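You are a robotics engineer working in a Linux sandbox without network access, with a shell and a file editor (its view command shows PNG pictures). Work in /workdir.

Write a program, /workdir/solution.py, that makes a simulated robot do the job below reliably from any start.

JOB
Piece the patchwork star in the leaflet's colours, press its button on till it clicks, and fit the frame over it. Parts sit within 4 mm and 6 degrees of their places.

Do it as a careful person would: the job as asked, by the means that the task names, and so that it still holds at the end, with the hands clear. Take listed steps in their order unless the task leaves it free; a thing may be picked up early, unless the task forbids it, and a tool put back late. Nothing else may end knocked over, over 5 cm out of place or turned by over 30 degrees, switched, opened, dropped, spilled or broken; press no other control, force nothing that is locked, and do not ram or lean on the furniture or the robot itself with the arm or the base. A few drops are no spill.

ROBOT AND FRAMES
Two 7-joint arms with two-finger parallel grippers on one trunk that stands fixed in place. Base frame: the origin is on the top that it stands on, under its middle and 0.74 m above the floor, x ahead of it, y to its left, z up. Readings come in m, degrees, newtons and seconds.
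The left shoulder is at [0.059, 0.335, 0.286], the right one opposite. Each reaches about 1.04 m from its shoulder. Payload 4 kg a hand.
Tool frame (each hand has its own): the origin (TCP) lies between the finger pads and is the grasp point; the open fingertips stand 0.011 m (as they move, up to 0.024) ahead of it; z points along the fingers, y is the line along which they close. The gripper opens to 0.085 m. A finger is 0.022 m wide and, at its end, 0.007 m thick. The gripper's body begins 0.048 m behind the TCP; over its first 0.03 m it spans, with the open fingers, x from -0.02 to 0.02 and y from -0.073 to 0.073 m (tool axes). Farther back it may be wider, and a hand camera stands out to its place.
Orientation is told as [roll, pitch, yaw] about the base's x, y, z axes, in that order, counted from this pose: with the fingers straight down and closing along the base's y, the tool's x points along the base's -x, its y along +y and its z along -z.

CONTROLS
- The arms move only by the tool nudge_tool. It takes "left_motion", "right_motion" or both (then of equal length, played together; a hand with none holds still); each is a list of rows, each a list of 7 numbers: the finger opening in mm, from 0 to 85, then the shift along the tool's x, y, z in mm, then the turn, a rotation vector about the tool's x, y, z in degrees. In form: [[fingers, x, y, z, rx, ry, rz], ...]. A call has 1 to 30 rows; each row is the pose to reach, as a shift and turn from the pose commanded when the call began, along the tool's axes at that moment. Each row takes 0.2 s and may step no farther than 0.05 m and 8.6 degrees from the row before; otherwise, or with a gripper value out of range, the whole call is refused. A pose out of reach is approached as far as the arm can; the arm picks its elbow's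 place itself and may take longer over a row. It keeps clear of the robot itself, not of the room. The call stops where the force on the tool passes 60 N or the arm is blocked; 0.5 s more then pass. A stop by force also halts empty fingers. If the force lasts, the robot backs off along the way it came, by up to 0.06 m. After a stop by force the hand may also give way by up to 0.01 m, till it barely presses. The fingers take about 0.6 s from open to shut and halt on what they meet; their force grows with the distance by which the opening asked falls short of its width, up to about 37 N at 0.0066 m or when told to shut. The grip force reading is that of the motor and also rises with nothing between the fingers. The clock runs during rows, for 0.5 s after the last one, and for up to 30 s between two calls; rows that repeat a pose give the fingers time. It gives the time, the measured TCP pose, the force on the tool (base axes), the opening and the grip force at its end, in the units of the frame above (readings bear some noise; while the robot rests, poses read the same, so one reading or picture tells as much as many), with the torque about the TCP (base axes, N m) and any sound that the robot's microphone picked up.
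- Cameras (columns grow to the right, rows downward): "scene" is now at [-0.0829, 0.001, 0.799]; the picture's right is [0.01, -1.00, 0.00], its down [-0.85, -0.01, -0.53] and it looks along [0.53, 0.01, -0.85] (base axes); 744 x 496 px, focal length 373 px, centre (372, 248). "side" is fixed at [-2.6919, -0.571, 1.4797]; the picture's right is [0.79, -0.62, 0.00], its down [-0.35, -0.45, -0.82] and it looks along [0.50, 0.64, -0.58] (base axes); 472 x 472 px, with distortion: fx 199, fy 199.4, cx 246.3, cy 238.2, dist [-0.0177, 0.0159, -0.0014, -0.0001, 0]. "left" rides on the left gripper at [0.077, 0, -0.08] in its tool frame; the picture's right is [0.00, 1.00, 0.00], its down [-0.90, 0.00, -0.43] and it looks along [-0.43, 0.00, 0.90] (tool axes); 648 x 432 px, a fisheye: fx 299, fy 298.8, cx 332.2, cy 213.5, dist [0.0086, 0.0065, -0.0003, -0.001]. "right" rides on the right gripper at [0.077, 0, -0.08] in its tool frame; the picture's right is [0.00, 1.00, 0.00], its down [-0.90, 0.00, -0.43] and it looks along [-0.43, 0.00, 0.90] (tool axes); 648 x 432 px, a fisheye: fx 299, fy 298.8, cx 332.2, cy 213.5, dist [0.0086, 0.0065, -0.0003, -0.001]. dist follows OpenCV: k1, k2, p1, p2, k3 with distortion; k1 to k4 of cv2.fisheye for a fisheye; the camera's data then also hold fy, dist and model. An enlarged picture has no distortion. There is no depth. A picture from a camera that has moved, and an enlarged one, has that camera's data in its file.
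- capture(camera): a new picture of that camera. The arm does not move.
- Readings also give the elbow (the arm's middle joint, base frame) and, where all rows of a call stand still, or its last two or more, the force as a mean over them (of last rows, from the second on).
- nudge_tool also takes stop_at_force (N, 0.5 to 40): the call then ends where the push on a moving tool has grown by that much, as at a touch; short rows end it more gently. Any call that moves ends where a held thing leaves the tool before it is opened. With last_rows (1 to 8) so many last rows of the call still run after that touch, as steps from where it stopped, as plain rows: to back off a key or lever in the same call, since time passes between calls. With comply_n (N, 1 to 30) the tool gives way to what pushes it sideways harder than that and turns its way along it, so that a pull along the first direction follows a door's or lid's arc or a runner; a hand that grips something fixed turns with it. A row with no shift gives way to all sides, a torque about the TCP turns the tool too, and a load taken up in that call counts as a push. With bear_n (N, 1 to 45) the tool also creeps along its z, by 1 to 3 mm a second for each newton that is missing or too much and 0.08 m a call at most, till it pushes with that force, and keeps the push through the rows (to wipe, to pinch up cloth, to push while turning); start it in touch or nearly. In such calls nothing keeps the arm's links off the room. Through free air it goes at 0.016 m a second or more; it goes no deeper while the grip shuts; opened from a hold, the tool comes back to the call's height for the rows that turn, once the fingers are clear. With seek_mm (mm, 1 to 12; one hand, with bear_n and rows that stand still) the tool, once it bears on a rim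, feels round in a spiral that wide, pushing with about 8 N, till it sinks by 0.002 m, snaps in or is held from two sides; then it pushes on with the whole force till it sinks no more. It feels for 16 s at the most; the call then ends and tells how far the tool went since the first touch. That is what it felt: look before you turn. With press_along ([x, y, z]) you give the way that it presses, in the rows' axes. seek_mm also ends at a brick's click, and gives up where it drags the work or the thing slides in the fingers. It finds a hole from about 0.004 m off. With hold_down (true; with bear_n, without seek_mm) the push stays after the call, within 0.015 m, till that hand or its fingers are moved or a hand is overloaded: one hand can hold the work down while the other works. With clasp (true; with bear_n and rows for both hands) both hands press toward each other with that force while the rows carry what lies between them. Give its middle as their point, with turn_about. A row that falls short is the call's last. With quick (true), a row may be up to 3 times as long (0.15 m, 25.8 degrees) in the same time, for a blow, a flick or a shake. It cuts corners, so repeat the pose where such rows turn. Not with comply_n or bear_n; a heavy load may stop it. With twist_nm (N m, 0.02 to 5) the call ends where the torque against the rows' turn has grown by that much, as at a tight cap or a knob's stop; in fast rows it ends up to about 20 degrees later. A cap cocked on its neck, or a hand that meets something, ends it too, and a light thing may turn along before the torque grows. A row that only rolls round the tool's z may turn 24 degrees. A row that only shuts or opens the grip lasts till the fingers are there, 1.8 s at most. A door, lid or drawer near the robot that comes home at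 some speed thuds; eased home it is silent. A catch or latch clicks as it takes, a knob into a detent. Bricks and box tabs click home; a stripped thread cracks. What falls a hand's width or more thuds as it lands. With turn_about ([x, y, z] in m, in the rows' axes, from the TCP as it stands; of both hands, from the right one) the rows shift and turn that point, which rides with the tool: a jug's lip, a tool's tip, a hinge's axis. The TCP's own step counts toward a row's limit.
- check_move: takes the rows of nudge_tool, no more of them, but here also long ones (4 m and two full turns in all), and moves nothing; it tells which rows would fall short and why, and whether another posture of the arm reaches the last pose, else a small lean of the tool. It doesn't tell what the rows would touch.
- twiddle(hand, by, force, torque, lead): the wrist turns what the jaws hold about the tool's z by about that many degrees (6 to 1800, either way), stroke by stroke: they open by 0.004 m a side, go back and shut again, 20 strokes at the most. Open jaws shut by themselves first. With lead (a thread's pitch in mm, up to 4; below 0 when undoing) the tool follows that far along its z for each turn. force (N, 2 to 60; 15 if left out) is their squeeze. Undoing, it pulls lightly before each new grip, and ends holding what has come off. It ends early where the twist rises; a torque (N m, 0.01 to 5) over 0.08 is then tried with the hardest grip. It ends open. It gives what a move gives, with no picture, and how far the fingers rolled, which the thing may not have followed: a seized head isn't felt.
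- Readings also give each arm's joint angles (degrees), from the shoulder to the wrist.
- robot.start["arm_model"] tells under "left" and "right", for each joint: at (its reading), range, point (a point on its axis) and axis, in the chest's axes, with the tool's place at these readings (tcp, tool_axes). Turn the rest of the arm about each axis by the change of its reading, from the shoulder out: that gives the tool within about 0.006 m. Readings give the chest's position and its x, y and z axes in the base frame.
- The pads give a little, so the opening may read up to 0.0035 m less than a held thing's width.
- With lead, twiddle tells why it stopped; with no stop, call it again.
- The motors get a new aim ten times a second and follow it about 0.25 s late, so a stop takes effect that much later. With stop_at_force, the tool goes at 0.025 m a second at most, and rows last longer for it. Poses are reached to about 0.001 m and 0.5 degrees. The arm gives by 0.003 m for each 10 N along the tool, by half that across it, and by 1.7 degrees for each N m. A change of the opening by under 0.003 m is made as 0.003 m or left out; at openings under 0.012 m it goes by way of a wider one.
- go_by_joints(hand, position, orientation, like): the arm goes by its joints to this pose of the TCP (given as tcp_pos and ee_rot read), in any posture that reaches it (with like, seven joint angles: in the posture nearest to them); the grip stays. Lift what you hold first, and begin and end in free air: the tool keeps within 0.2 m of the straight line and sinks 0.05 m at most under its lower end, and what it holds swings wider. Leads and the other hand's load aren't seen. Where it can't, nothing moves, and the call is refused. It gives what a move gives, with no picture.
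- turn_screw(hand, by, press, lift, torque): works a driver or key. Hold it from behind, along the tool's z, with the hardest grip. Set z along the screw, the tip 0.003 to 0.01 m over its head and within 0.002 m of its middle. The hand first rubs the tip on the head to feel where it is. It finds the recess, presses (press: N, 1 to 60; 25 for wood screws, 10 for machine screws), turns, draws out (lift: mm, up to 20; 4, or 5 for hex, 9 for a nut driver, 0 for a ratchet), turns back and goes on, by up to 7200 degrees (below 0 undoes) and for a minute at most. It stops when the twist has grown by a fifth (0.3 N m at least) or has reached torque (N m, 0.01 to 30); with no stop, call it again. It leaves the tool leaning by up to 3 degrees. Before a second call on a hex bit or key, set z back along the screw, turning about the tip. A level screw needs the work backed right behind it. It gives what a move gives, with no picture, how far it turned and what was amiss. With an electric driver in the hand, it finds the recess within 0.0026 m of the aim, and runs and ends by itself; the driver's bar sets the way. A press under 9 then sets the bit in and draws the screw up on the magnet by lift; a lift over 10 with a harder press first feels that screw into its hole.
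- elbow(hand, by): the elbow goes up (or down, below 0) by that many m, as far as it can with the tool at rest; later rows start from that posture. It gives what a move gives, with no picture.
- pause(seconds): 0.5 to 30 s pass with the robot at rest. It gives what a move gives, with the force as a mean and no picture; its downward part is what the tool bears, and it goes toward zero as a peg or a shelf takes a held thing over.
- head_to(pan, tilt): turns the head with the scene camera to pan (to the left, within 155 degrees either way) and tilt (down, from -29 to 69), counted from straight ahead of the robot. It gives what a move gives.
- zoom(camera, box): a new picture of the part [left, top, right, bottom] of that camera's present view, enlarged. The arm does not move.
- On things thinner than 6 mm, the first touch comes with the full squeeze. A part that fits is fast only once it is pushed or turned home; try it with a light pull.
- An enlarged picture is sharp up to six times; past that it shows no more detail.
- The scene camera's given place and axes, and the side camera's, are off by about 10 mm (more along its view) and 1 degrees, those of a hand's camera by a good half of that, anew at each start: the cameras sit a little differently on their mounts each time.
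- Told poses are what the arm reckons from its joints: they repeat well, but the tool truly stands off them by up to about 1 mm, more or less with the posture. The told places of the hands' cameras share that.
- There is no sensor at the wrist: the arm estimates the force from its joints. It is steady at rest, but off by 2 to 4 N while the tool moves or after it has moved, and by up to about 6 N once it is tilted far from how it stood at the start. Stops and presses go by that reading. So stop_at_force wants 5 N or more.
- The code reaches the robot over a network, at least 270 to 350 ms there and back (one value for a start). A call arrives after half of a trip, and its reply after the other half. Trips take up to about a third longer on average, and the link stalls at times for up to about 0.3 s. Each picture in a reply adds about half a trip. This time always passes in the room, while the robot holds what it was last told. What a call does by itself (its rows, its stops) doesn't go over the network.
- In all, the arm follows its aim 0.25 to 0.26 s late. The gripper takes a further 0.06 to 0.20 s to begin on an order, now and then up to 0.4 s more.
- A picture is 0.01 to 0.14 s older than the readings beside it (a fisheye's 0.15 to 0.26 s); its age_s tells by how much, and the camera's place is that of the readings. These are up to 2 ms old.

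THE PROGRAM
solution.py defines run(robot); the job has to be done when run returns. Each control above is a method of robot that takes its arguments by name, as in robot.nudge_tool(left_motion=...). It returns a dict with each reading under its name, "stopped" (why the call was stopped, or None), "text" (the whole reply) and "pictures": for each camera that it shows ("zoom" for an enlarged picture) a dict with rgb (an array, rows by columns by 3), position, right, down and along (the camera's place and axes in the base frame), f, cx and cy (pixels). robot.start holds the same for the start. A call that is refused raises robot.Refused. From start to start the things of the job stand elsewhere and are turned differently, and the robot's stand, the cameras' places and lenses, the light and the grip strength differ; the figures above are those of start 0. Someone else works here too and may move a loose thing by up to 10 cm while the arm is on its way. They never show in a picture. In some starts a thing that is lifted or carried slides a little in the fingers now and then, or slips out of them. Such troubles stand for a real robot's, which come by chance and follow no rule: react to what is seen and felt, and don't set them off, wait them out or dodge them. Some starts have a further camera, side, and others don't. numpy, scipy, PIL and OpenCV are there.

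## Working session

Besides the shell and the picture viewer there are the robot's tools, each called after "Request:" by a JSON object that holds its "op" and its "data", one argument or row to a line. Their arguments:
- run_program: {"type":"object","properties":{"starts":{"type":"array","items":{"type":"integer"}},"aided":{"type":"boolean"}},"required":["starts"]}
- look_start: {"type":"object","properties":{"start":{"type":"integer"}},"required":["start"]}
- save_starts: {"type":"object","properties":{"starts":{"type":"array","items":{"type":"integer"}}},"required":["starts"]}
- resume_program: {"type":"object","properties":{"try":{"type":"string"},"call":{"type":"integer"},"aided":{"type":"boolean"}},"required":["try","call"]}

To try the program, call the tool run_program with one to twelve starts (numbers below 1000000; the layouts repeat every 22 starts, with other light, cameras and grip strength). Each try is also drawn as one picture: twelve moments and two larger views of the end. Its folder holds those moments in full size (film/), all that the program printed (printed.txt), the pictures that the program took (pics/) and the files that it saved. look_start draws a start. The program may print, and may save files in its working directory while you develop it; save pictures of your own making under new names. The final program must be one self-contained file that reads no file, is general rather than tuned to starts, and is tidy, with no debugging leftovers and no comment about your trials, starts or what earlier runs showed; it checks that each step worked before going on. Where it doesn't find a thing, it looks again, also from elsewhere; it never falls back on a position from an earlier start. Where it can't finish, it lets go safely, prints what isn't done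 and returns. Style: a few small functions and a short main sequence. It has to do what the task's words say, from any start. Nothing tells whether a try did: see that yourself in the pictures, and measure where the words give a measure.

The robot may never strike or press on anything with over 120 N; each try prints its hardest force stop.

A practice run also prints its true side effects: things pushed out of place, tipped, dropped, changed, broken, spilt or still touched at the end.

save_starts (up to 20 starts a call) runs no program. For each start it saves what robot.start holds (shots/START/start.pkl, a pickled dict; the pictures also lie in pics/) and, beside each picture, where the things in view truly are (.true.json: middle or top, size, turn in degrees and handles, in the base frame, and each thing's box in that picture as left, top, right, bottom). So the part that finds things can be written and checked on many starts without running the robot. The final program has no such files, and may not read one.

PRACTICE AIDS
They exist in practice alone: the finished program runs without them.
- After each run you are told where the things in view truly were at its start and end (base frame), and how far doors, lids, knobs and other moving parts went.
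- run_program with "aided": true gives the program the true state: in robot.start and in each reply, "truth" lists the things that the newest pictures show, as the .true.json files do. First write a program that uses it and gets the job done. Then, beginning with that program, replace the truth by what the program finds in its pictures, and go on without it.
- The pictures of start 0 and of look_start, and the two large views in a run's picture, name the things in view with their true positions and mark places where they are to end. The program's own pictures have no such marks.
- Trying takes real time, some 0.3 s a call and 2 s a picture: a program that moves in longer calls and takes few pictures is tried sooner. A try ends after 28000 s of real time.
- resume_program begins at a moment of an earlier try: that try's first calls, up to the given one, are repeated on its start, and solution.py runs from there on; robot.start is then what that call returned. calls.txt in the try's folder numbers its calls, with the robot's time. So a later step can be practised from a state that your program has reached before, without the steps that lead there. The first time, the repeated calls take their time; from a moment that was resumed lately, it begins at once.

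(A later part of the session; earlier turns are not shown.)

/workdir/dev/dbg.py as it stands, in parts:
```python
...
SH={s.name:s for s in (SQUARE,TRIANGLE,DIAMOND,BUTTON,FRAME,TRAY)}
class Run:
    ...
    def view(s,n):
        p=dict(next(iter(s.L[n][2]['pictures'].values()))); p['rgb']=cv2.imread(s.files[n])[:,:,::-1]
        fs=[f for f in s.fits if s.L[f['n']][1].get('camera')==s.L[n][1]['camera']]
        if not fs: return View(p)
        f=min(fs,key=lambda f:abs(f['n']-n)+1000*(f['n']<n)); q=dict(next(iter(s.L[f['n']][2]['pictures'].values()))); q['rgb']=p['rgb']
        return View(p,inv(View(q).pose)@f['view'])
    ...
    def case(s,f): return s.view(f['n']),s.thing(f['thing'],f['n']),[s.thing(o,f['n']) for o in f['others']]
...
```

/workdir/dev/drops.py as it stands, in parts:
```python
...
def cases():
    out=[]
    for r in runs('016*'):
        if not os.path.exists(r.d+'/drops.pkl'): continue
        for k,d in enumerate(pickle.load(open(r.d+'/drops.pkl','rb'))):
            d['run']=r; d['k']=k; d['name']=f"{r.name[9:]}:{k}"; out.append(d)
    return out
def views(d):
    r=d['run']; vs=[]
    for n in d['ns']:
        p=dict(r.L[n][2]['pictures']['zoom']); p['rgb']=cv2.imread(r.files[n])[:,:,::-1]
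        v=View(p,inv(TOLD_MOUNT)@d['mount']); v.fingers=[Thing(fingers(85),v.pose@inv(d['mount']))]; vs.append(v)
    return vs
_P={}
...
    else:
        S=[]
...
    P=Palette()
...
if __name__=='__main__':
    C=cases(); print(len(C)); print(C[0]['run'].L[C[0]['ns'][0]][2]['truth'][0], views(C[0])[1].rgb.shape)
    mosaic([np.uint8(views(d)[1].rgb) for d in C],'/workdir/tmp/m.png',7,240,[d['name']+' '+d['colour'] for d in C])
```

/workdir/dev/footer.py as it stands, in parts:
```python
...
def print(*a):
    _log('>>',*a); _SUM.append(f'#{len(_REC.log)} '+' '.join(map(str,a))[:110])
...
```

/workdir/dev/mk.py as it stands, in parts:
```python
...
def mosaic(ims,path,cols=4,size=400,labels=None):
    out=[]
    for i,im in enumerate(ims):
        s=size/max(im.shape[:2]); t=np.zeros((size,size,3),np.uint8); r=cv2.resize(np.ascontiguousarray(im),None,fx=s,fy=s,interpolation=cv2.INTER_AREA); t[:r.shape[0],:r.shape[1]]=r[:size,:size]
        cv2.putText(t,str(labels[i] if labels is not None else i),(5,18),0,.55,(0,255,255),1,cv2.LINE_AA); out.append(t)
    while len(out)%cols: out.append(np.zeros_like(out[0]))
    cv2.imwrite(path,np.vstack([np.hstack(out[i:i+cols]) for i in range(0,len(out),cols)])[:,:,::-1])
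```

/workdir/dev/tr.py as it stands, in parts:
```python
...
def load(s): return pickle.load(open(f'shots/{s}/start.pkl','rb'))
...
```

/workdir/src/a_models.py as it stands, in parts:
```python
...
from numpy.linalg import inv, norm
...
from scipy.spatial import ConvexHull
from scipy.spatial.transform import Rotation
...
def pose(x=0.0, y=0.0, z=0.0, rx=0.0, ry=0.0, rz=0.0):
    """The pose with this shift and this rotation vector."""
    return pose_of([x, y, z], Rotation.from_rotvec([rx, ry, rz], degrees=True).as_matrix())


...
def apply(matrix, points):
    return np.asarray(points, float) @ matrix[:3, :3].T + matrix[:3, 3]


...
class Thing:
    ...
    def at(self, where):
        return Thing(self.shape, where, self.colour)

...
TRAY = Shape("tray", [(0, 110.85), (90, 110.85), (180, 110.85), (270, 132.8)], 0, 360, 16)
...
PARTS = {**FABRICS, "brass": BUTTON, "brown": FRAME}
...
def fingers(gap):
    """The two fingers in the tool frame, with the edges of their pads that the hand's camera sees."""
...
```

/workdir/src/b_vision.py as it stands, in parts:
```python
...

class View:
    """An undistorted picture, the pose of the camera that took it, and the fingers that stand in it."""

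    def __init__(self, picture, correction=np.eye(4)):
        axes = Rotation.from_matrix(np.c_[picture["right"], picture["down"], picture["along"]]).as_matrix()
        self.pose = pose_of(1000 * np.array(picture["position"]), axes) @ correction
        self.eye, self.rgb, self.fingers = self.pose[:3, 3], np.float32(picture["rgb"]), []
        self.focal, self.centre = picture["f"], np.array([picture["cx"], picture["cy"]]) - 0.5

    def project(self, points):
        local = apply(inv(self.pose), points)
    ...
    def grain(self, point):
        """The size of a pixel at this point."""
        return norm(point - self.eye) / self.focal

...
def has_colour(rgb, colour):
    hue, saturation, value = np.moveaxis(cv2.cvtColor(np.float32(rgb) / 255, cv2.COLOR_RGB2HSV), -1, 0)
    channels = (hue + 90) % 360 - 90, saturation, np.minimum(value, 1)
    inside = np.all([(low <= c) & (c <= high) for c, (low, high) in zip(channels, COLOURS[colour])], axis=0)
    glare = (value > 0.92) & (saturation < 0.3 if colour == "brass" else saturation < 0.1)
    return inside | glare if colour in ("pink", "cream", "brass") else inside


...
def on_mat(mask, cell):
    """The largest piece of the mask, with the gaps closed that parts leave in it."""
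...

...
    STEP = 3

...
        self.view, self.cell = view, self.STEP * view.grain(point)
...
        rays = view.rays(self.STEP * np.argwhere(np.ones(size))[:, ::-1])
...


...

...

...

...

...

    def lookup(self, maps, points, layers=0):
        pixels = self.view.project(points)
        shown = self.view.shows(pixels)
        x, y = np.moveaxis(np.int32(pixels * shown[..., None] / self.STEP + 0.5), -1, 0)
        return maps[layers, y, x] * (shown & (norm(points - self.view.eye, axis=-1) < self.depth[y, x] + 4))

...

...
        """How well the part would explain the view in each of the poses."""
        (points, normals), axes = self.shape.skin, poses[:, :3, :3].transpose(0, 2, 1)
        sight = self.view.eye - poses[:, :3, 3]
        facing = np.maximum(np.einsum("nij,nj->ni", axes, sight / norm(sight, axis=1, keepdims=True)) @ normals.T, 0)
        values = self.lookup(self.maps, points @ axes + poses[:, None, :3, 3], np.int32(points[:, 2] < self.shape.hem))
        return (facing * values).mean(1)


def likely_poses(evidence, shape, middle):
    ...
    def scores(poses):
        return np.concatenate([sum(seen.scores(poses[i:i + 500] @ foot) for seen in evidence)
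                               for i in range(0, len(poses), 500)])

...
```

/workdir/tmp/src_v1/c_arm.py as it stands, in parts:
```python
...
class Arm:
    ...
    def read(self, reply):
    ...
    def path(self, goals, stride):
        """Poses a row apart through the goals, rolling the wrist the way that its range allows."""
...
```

View /workdir/tmp/m.png

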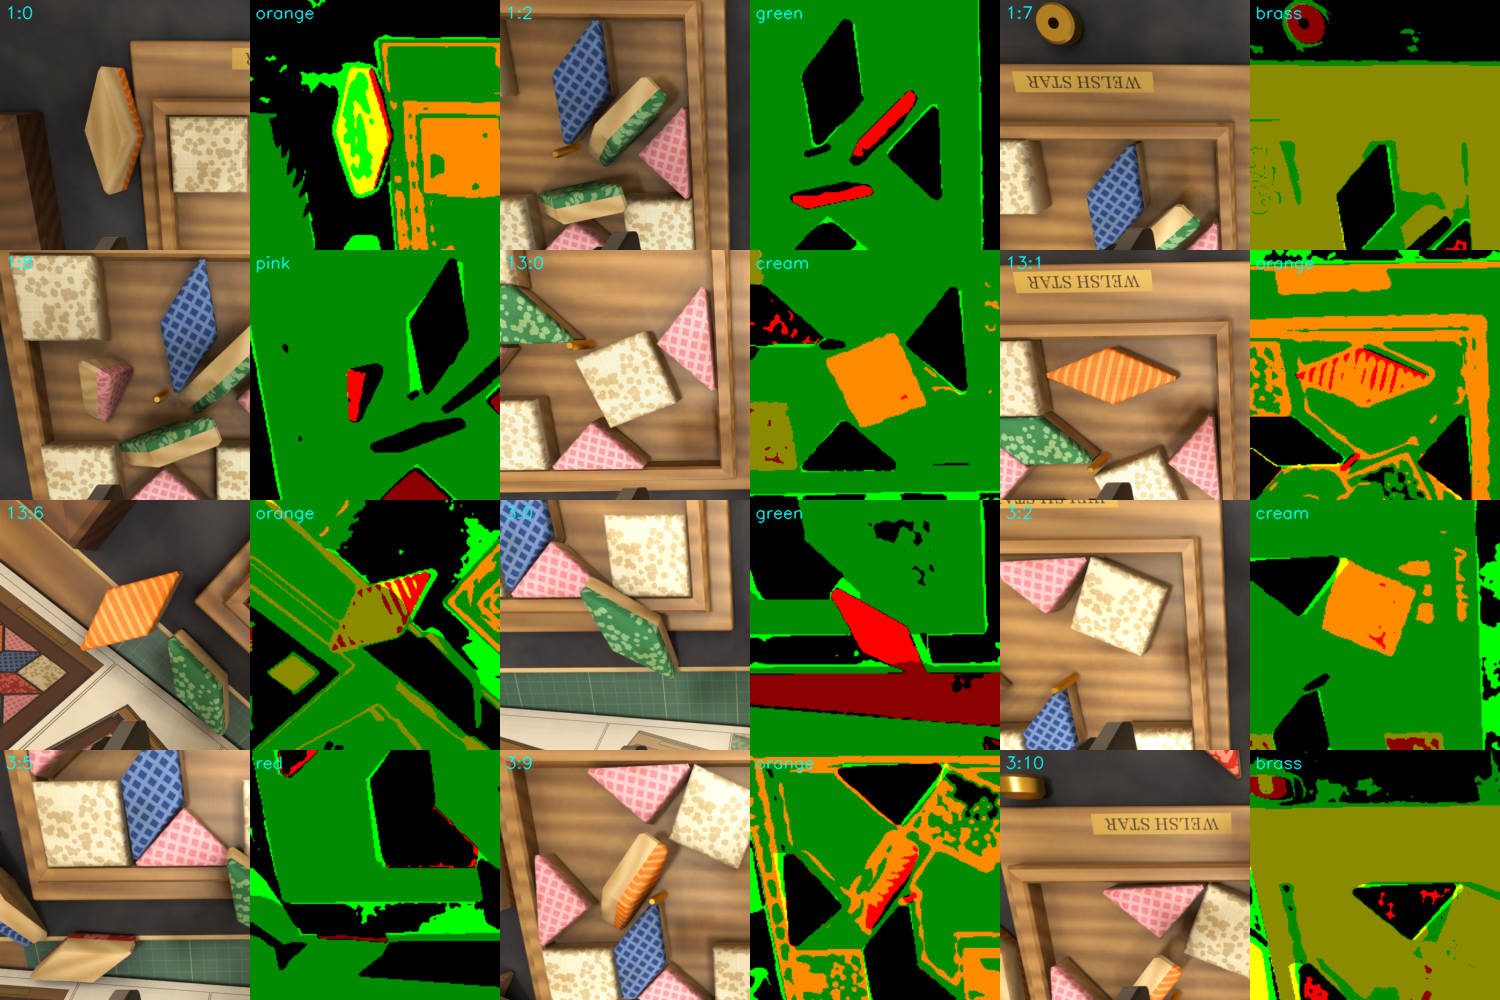

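```bash
cd /workdir
python3 - <<'EOF'
p='src/b_vision.py'; s=open(p).read()
a=s.index('def likeness('); b=s.index('    def lookup(self')
s=s[:a]+'''class Scene:
    """A coarse copy of a view, with the depth and the colour's name that the known things give each pixel."""
    STEP = 3

    def __init__(self, view, known, point):
        self.view, self.cell = view, self.STEP * view.grain(point)
        self.rgb = cv2.GaussianBlur(view.rgb, (0, 0), 1 / view.grain(point))[::self.STEP, ::self.STEP]
        size, known = self.rgb.shape[:2], [*view.fingers, *known]
        rays = view.rays(self.STEP * np.argwhere(np.ones(size))[:, ::-1])
        depth, names = np.full(len(rays), np.inf), np.full(len(rays), "beyond")
        for thing in known:
            meets = thing.meets(view.eye, view.eye + rays, 0.5)
            front = meets < depth
            depth[front] = meets[front]
            heights = apply(inv(thing.pose), view.eye + rays[front] * meets[front, None])[:, 2]
            names[front] = np.where(heights < thing.shape.hem, "bare", thing.colour)
        self.depth, self.names = depth.reshape(size), names.reshape(size)
        empty = self.names == "beyond"
        self.names[empty & on_mat(np.where(empty, has_colour(self.rgb, "mat"), self.names != ""), self.cell)] = "mat"


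class Palette:
    """How often each named colour has shown in which tint."""
    BINS = (100, 80, 14)

    def __init__(self):
        self.counts = {}

    def tints(self, rgb):
        red, green, blue = np.moveaxis(np.log(np.minimum(rgb, 255) + 10), -1, 0)
        bins = np.stack([(red - green + 1.2) / 0.03, (blue - green + 2.2) / 0.04, (green - 2.2) / 0.25])
        return np.ravel_multi_index(np.int32(bins), self.BINS, mode="clip")

    def learn(self, scene):
        for name in np.unique(scene.names):
            samples = scene.rgb[cv2.erode(np.uint8(scene.names == name), np.ones((3, 3))) > 0]
            shaded = np.multiply.outer((0.4, 0.55, 0.75, 1, 1, 1.25), samples)
            counts = np.bincount(self.tints(shaded).ravel(), minlength=np.prod(self.BINS)) * scene.cell
            self.counts[name] = self.counts.get(name, 0) + counts

    def likelihood(self, name, rgb):
        counts = self.counts.get(name, np.zeros(self.BINS)).reshape(self.BINS)
        density = gaussian_filter(counts, (0.8, 1, 1)) + 0.2 * gaussian_filter(counts, (2.5, 3, 3))
        return np.log(density.ravel()[self.tints(rgb)] / max(counts.sum(), 1) + 3e-6)


class Evidence(Scene):
    """How much each pixel speaks for a part's colour, or for its bare wood, rather than for what is expected there."""

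    def __init__(self, view, known, part, palette):
        super().__init__(view, known, part.middle)
        self.shape, expected = part.shape, np.zeros(self.names.shape)
        for name in np.unique(self.names):
            expected[self.names == name] = palette.likelihood(name, self.rgb[self.names == name])
        own = np.array([palette.likelihood(name, self.rgb) for name in (part.colour, "bare")])
        self.maps = np.float32(np.tanh((own - np.maximum(expected, -10)) / 2.5) - np.tanh((own.max(0) - own) / 5))

'''+s[b:]
s=s.replace('''    def scores(self, shape, poses):
        """How well the part would explain the view in each of the poses."""
        (points, normals), axes = shape.skin,''','''    def scores(self, poses):
        """How well the part would explain the view in each of the poses."""
        (points, normals), axes = self.shape.skin,''').replace("points[:, 2] < shape.hem))","points[:, 2] < self.shape.hem))").replace("seen.scores(shape, poses","seen.scores(poses")
a=s.index(',\n           "bare"'); b=s.index('\n\nclass View')
s=s[:a]+'}\n'+s[b:]
open(p,'w').write(s)
p='src/a_models.py'; s=open(p).read()
s=s.replace("from scipy.spatial import ConvexHull","from scipy.ndimage import gaussian_filter\nfrom scipy.spatial import ConvexHull"); open(p,'w').write(s)
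EOF
python3 - <<'EOF'
p='/workdir/dev/drops.py'; s=open(p).read()
s=s.replace("v.hand=Thing(fingers(85),v.pose@inv(d['mount']))","v.fingers=[Thing(fingers(85),v.pose@inv(d['mount']))]")
s=s.replace("if __name__","""_P={}
def palette(r):
    f0=f'/workdir/tmp/pal_{r.name}.pkl'
    if r.name in _P: return _P[r.name]
    if os.path.exists(f0): S=pickle.load(open(f0,'rb'))
    else:
        S=[]
        for n in sorted({f['n'] for f in r.fits if f['who'] in('measure','measure_tray','tray_in')}):
            f=max((f for f in r.fits if f['n']==n),key=lambda f:f['s'])
            if f['s']<.5 or f['who']=='tray_in' : continue
            v,t,o=r.case(f); v.fingers=o[:1]; sc=Scene(v,[t.at(f['T'])]+o[1:],t.middle); S.append((sc.rgb,sc.names,sc.cell))
        d=pickle.load(open(r.d+'/drops.pkl','rb'))[0]; d['run']=r; sc=Scene(views(d)[0],known(d,1e3),d['point']); S.append((sc.rgb,sc.names,sc.cell*3))
        pickle.dump(S,open(f0,'wb'))
    P=Palette()
    from types import SimpleNamespace as NS
    for a,b,c in S: P.learn(NS(rgb=a,names=b,cell=c))
    _P[r.name]=P; return P
def known(d,reach=140):
    k=[Thing(TRAY,d['tray'],'wooden')]+[Thing(SH[t[0]],t[2],t[1]) for t in d['laid']+d['loose']]
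    return [k for k in k if norm(k.middle-d['point'])<k.shape.radius+reach]
if __name__""")
open(p,'w').write(s)
EOF
cat > dev/q.py <<'EOF'
from drops import *
C=cases(); ims=[];lb=[]
for d in C:
    if d['name'] not in ('1:0','1:2','1:7','1:8','13:0','13:1','3:0','3:2','3:5','3:9','3:10','13:6'): continue
    vs=views(d); P=palette(d['run'])
    t=time.time(); e=Evidence(vs[1],known(d),Thing(PARTS[d['colour']],pose(*d['point']),d['colour']),P); print(round(time.time()-t,2),end=' ')
    M=np.clip(e.maps,-1,1); ims.append(np.uint8(vs[1].rgb)); m=np.dstack([(M[0]+1)*127,(M[1]+1)*127,0*M[0]]); ims.append(cv2.resize(np.uint8(m),(648,648))); lb+=[d['name'],d['colour']]
mosaic(ims,'/workdir/tmp/m.png',6,250,lb)
EOF
./py q.py
```

```text
0.32 0.28 0.24 0.34 0.38 0.42 0.34 0.3 0.26 0.3 0.28 0.24 
```

View /workdir/tmp/m.png

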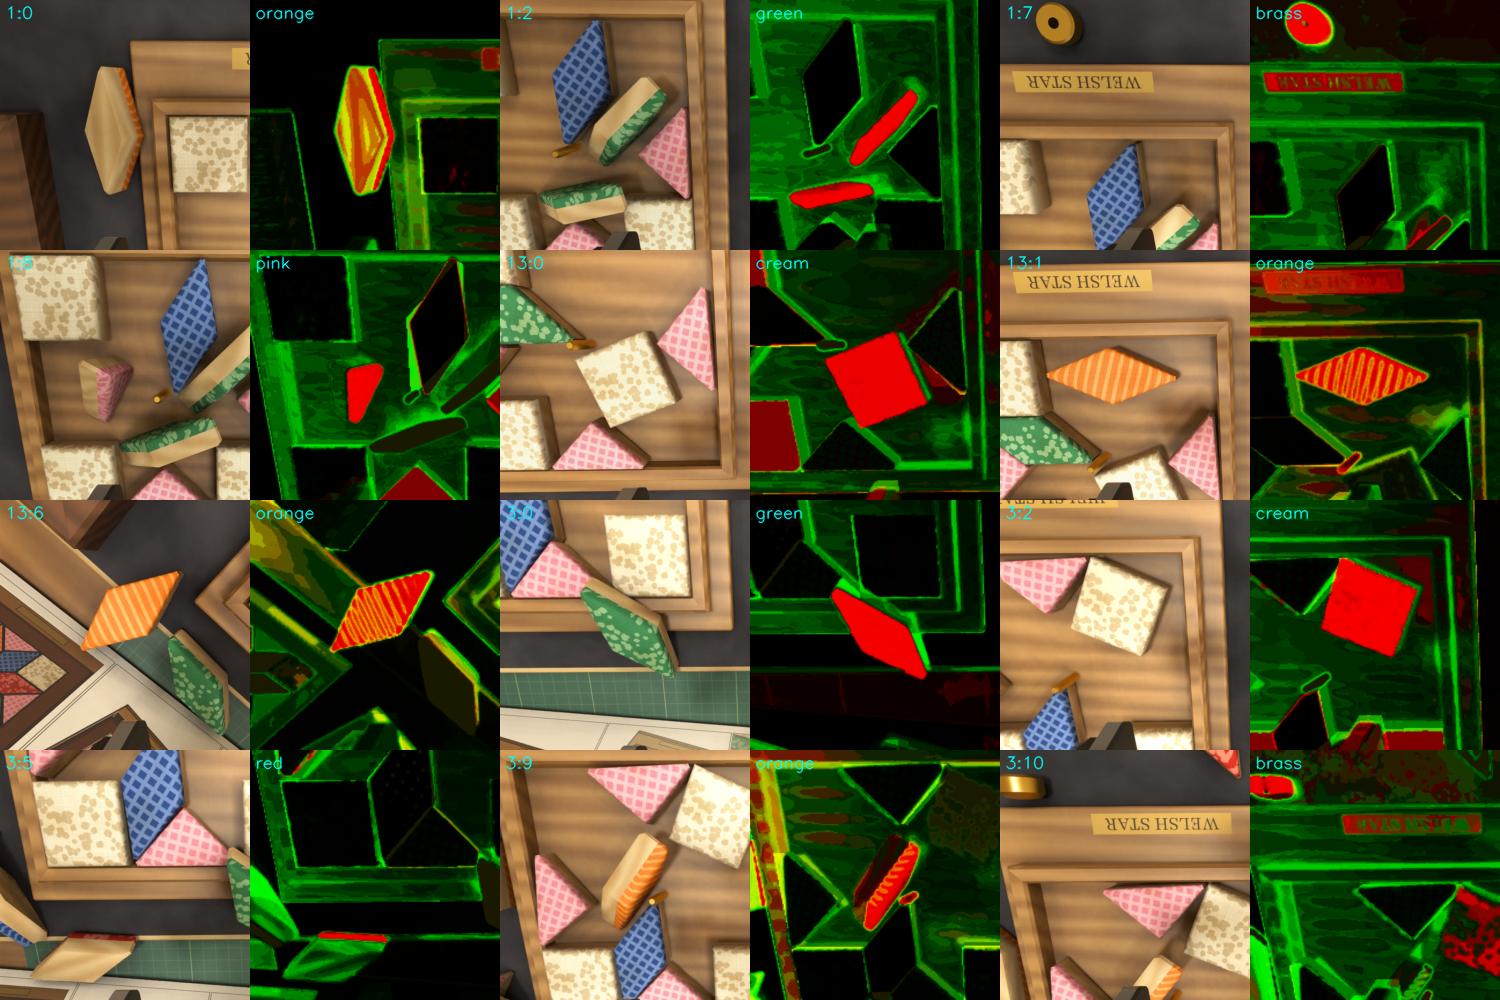

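```bash
cd /workdir && ls && wc -l src/* && cat mk.sh
```

```text
__pycache__
dev
mk.sh
pics
py
runs
shots
show
solution.py
src
start0
tmp
  230 src/a_models.py
  309 src/b_vision.py
  134 src/c_arm.py
  198 src/d_bench.py
  185 src/e_job.py
 1056 total
#!/bin/bash
# usage: mk.sh [extra files]; builds the dev solution.py (with recorder). "mk.sh clean" builds the final one.
cd /workdir
if [ "$1" = clean ]; then cat src/[a-z]_*.py > solution.py; else cat src/[a-z]_*.py "$@" dev/armmodel.py dev/footer.py > solution.py; fi
python3 -c "import solution" && wc -l solution.py
```

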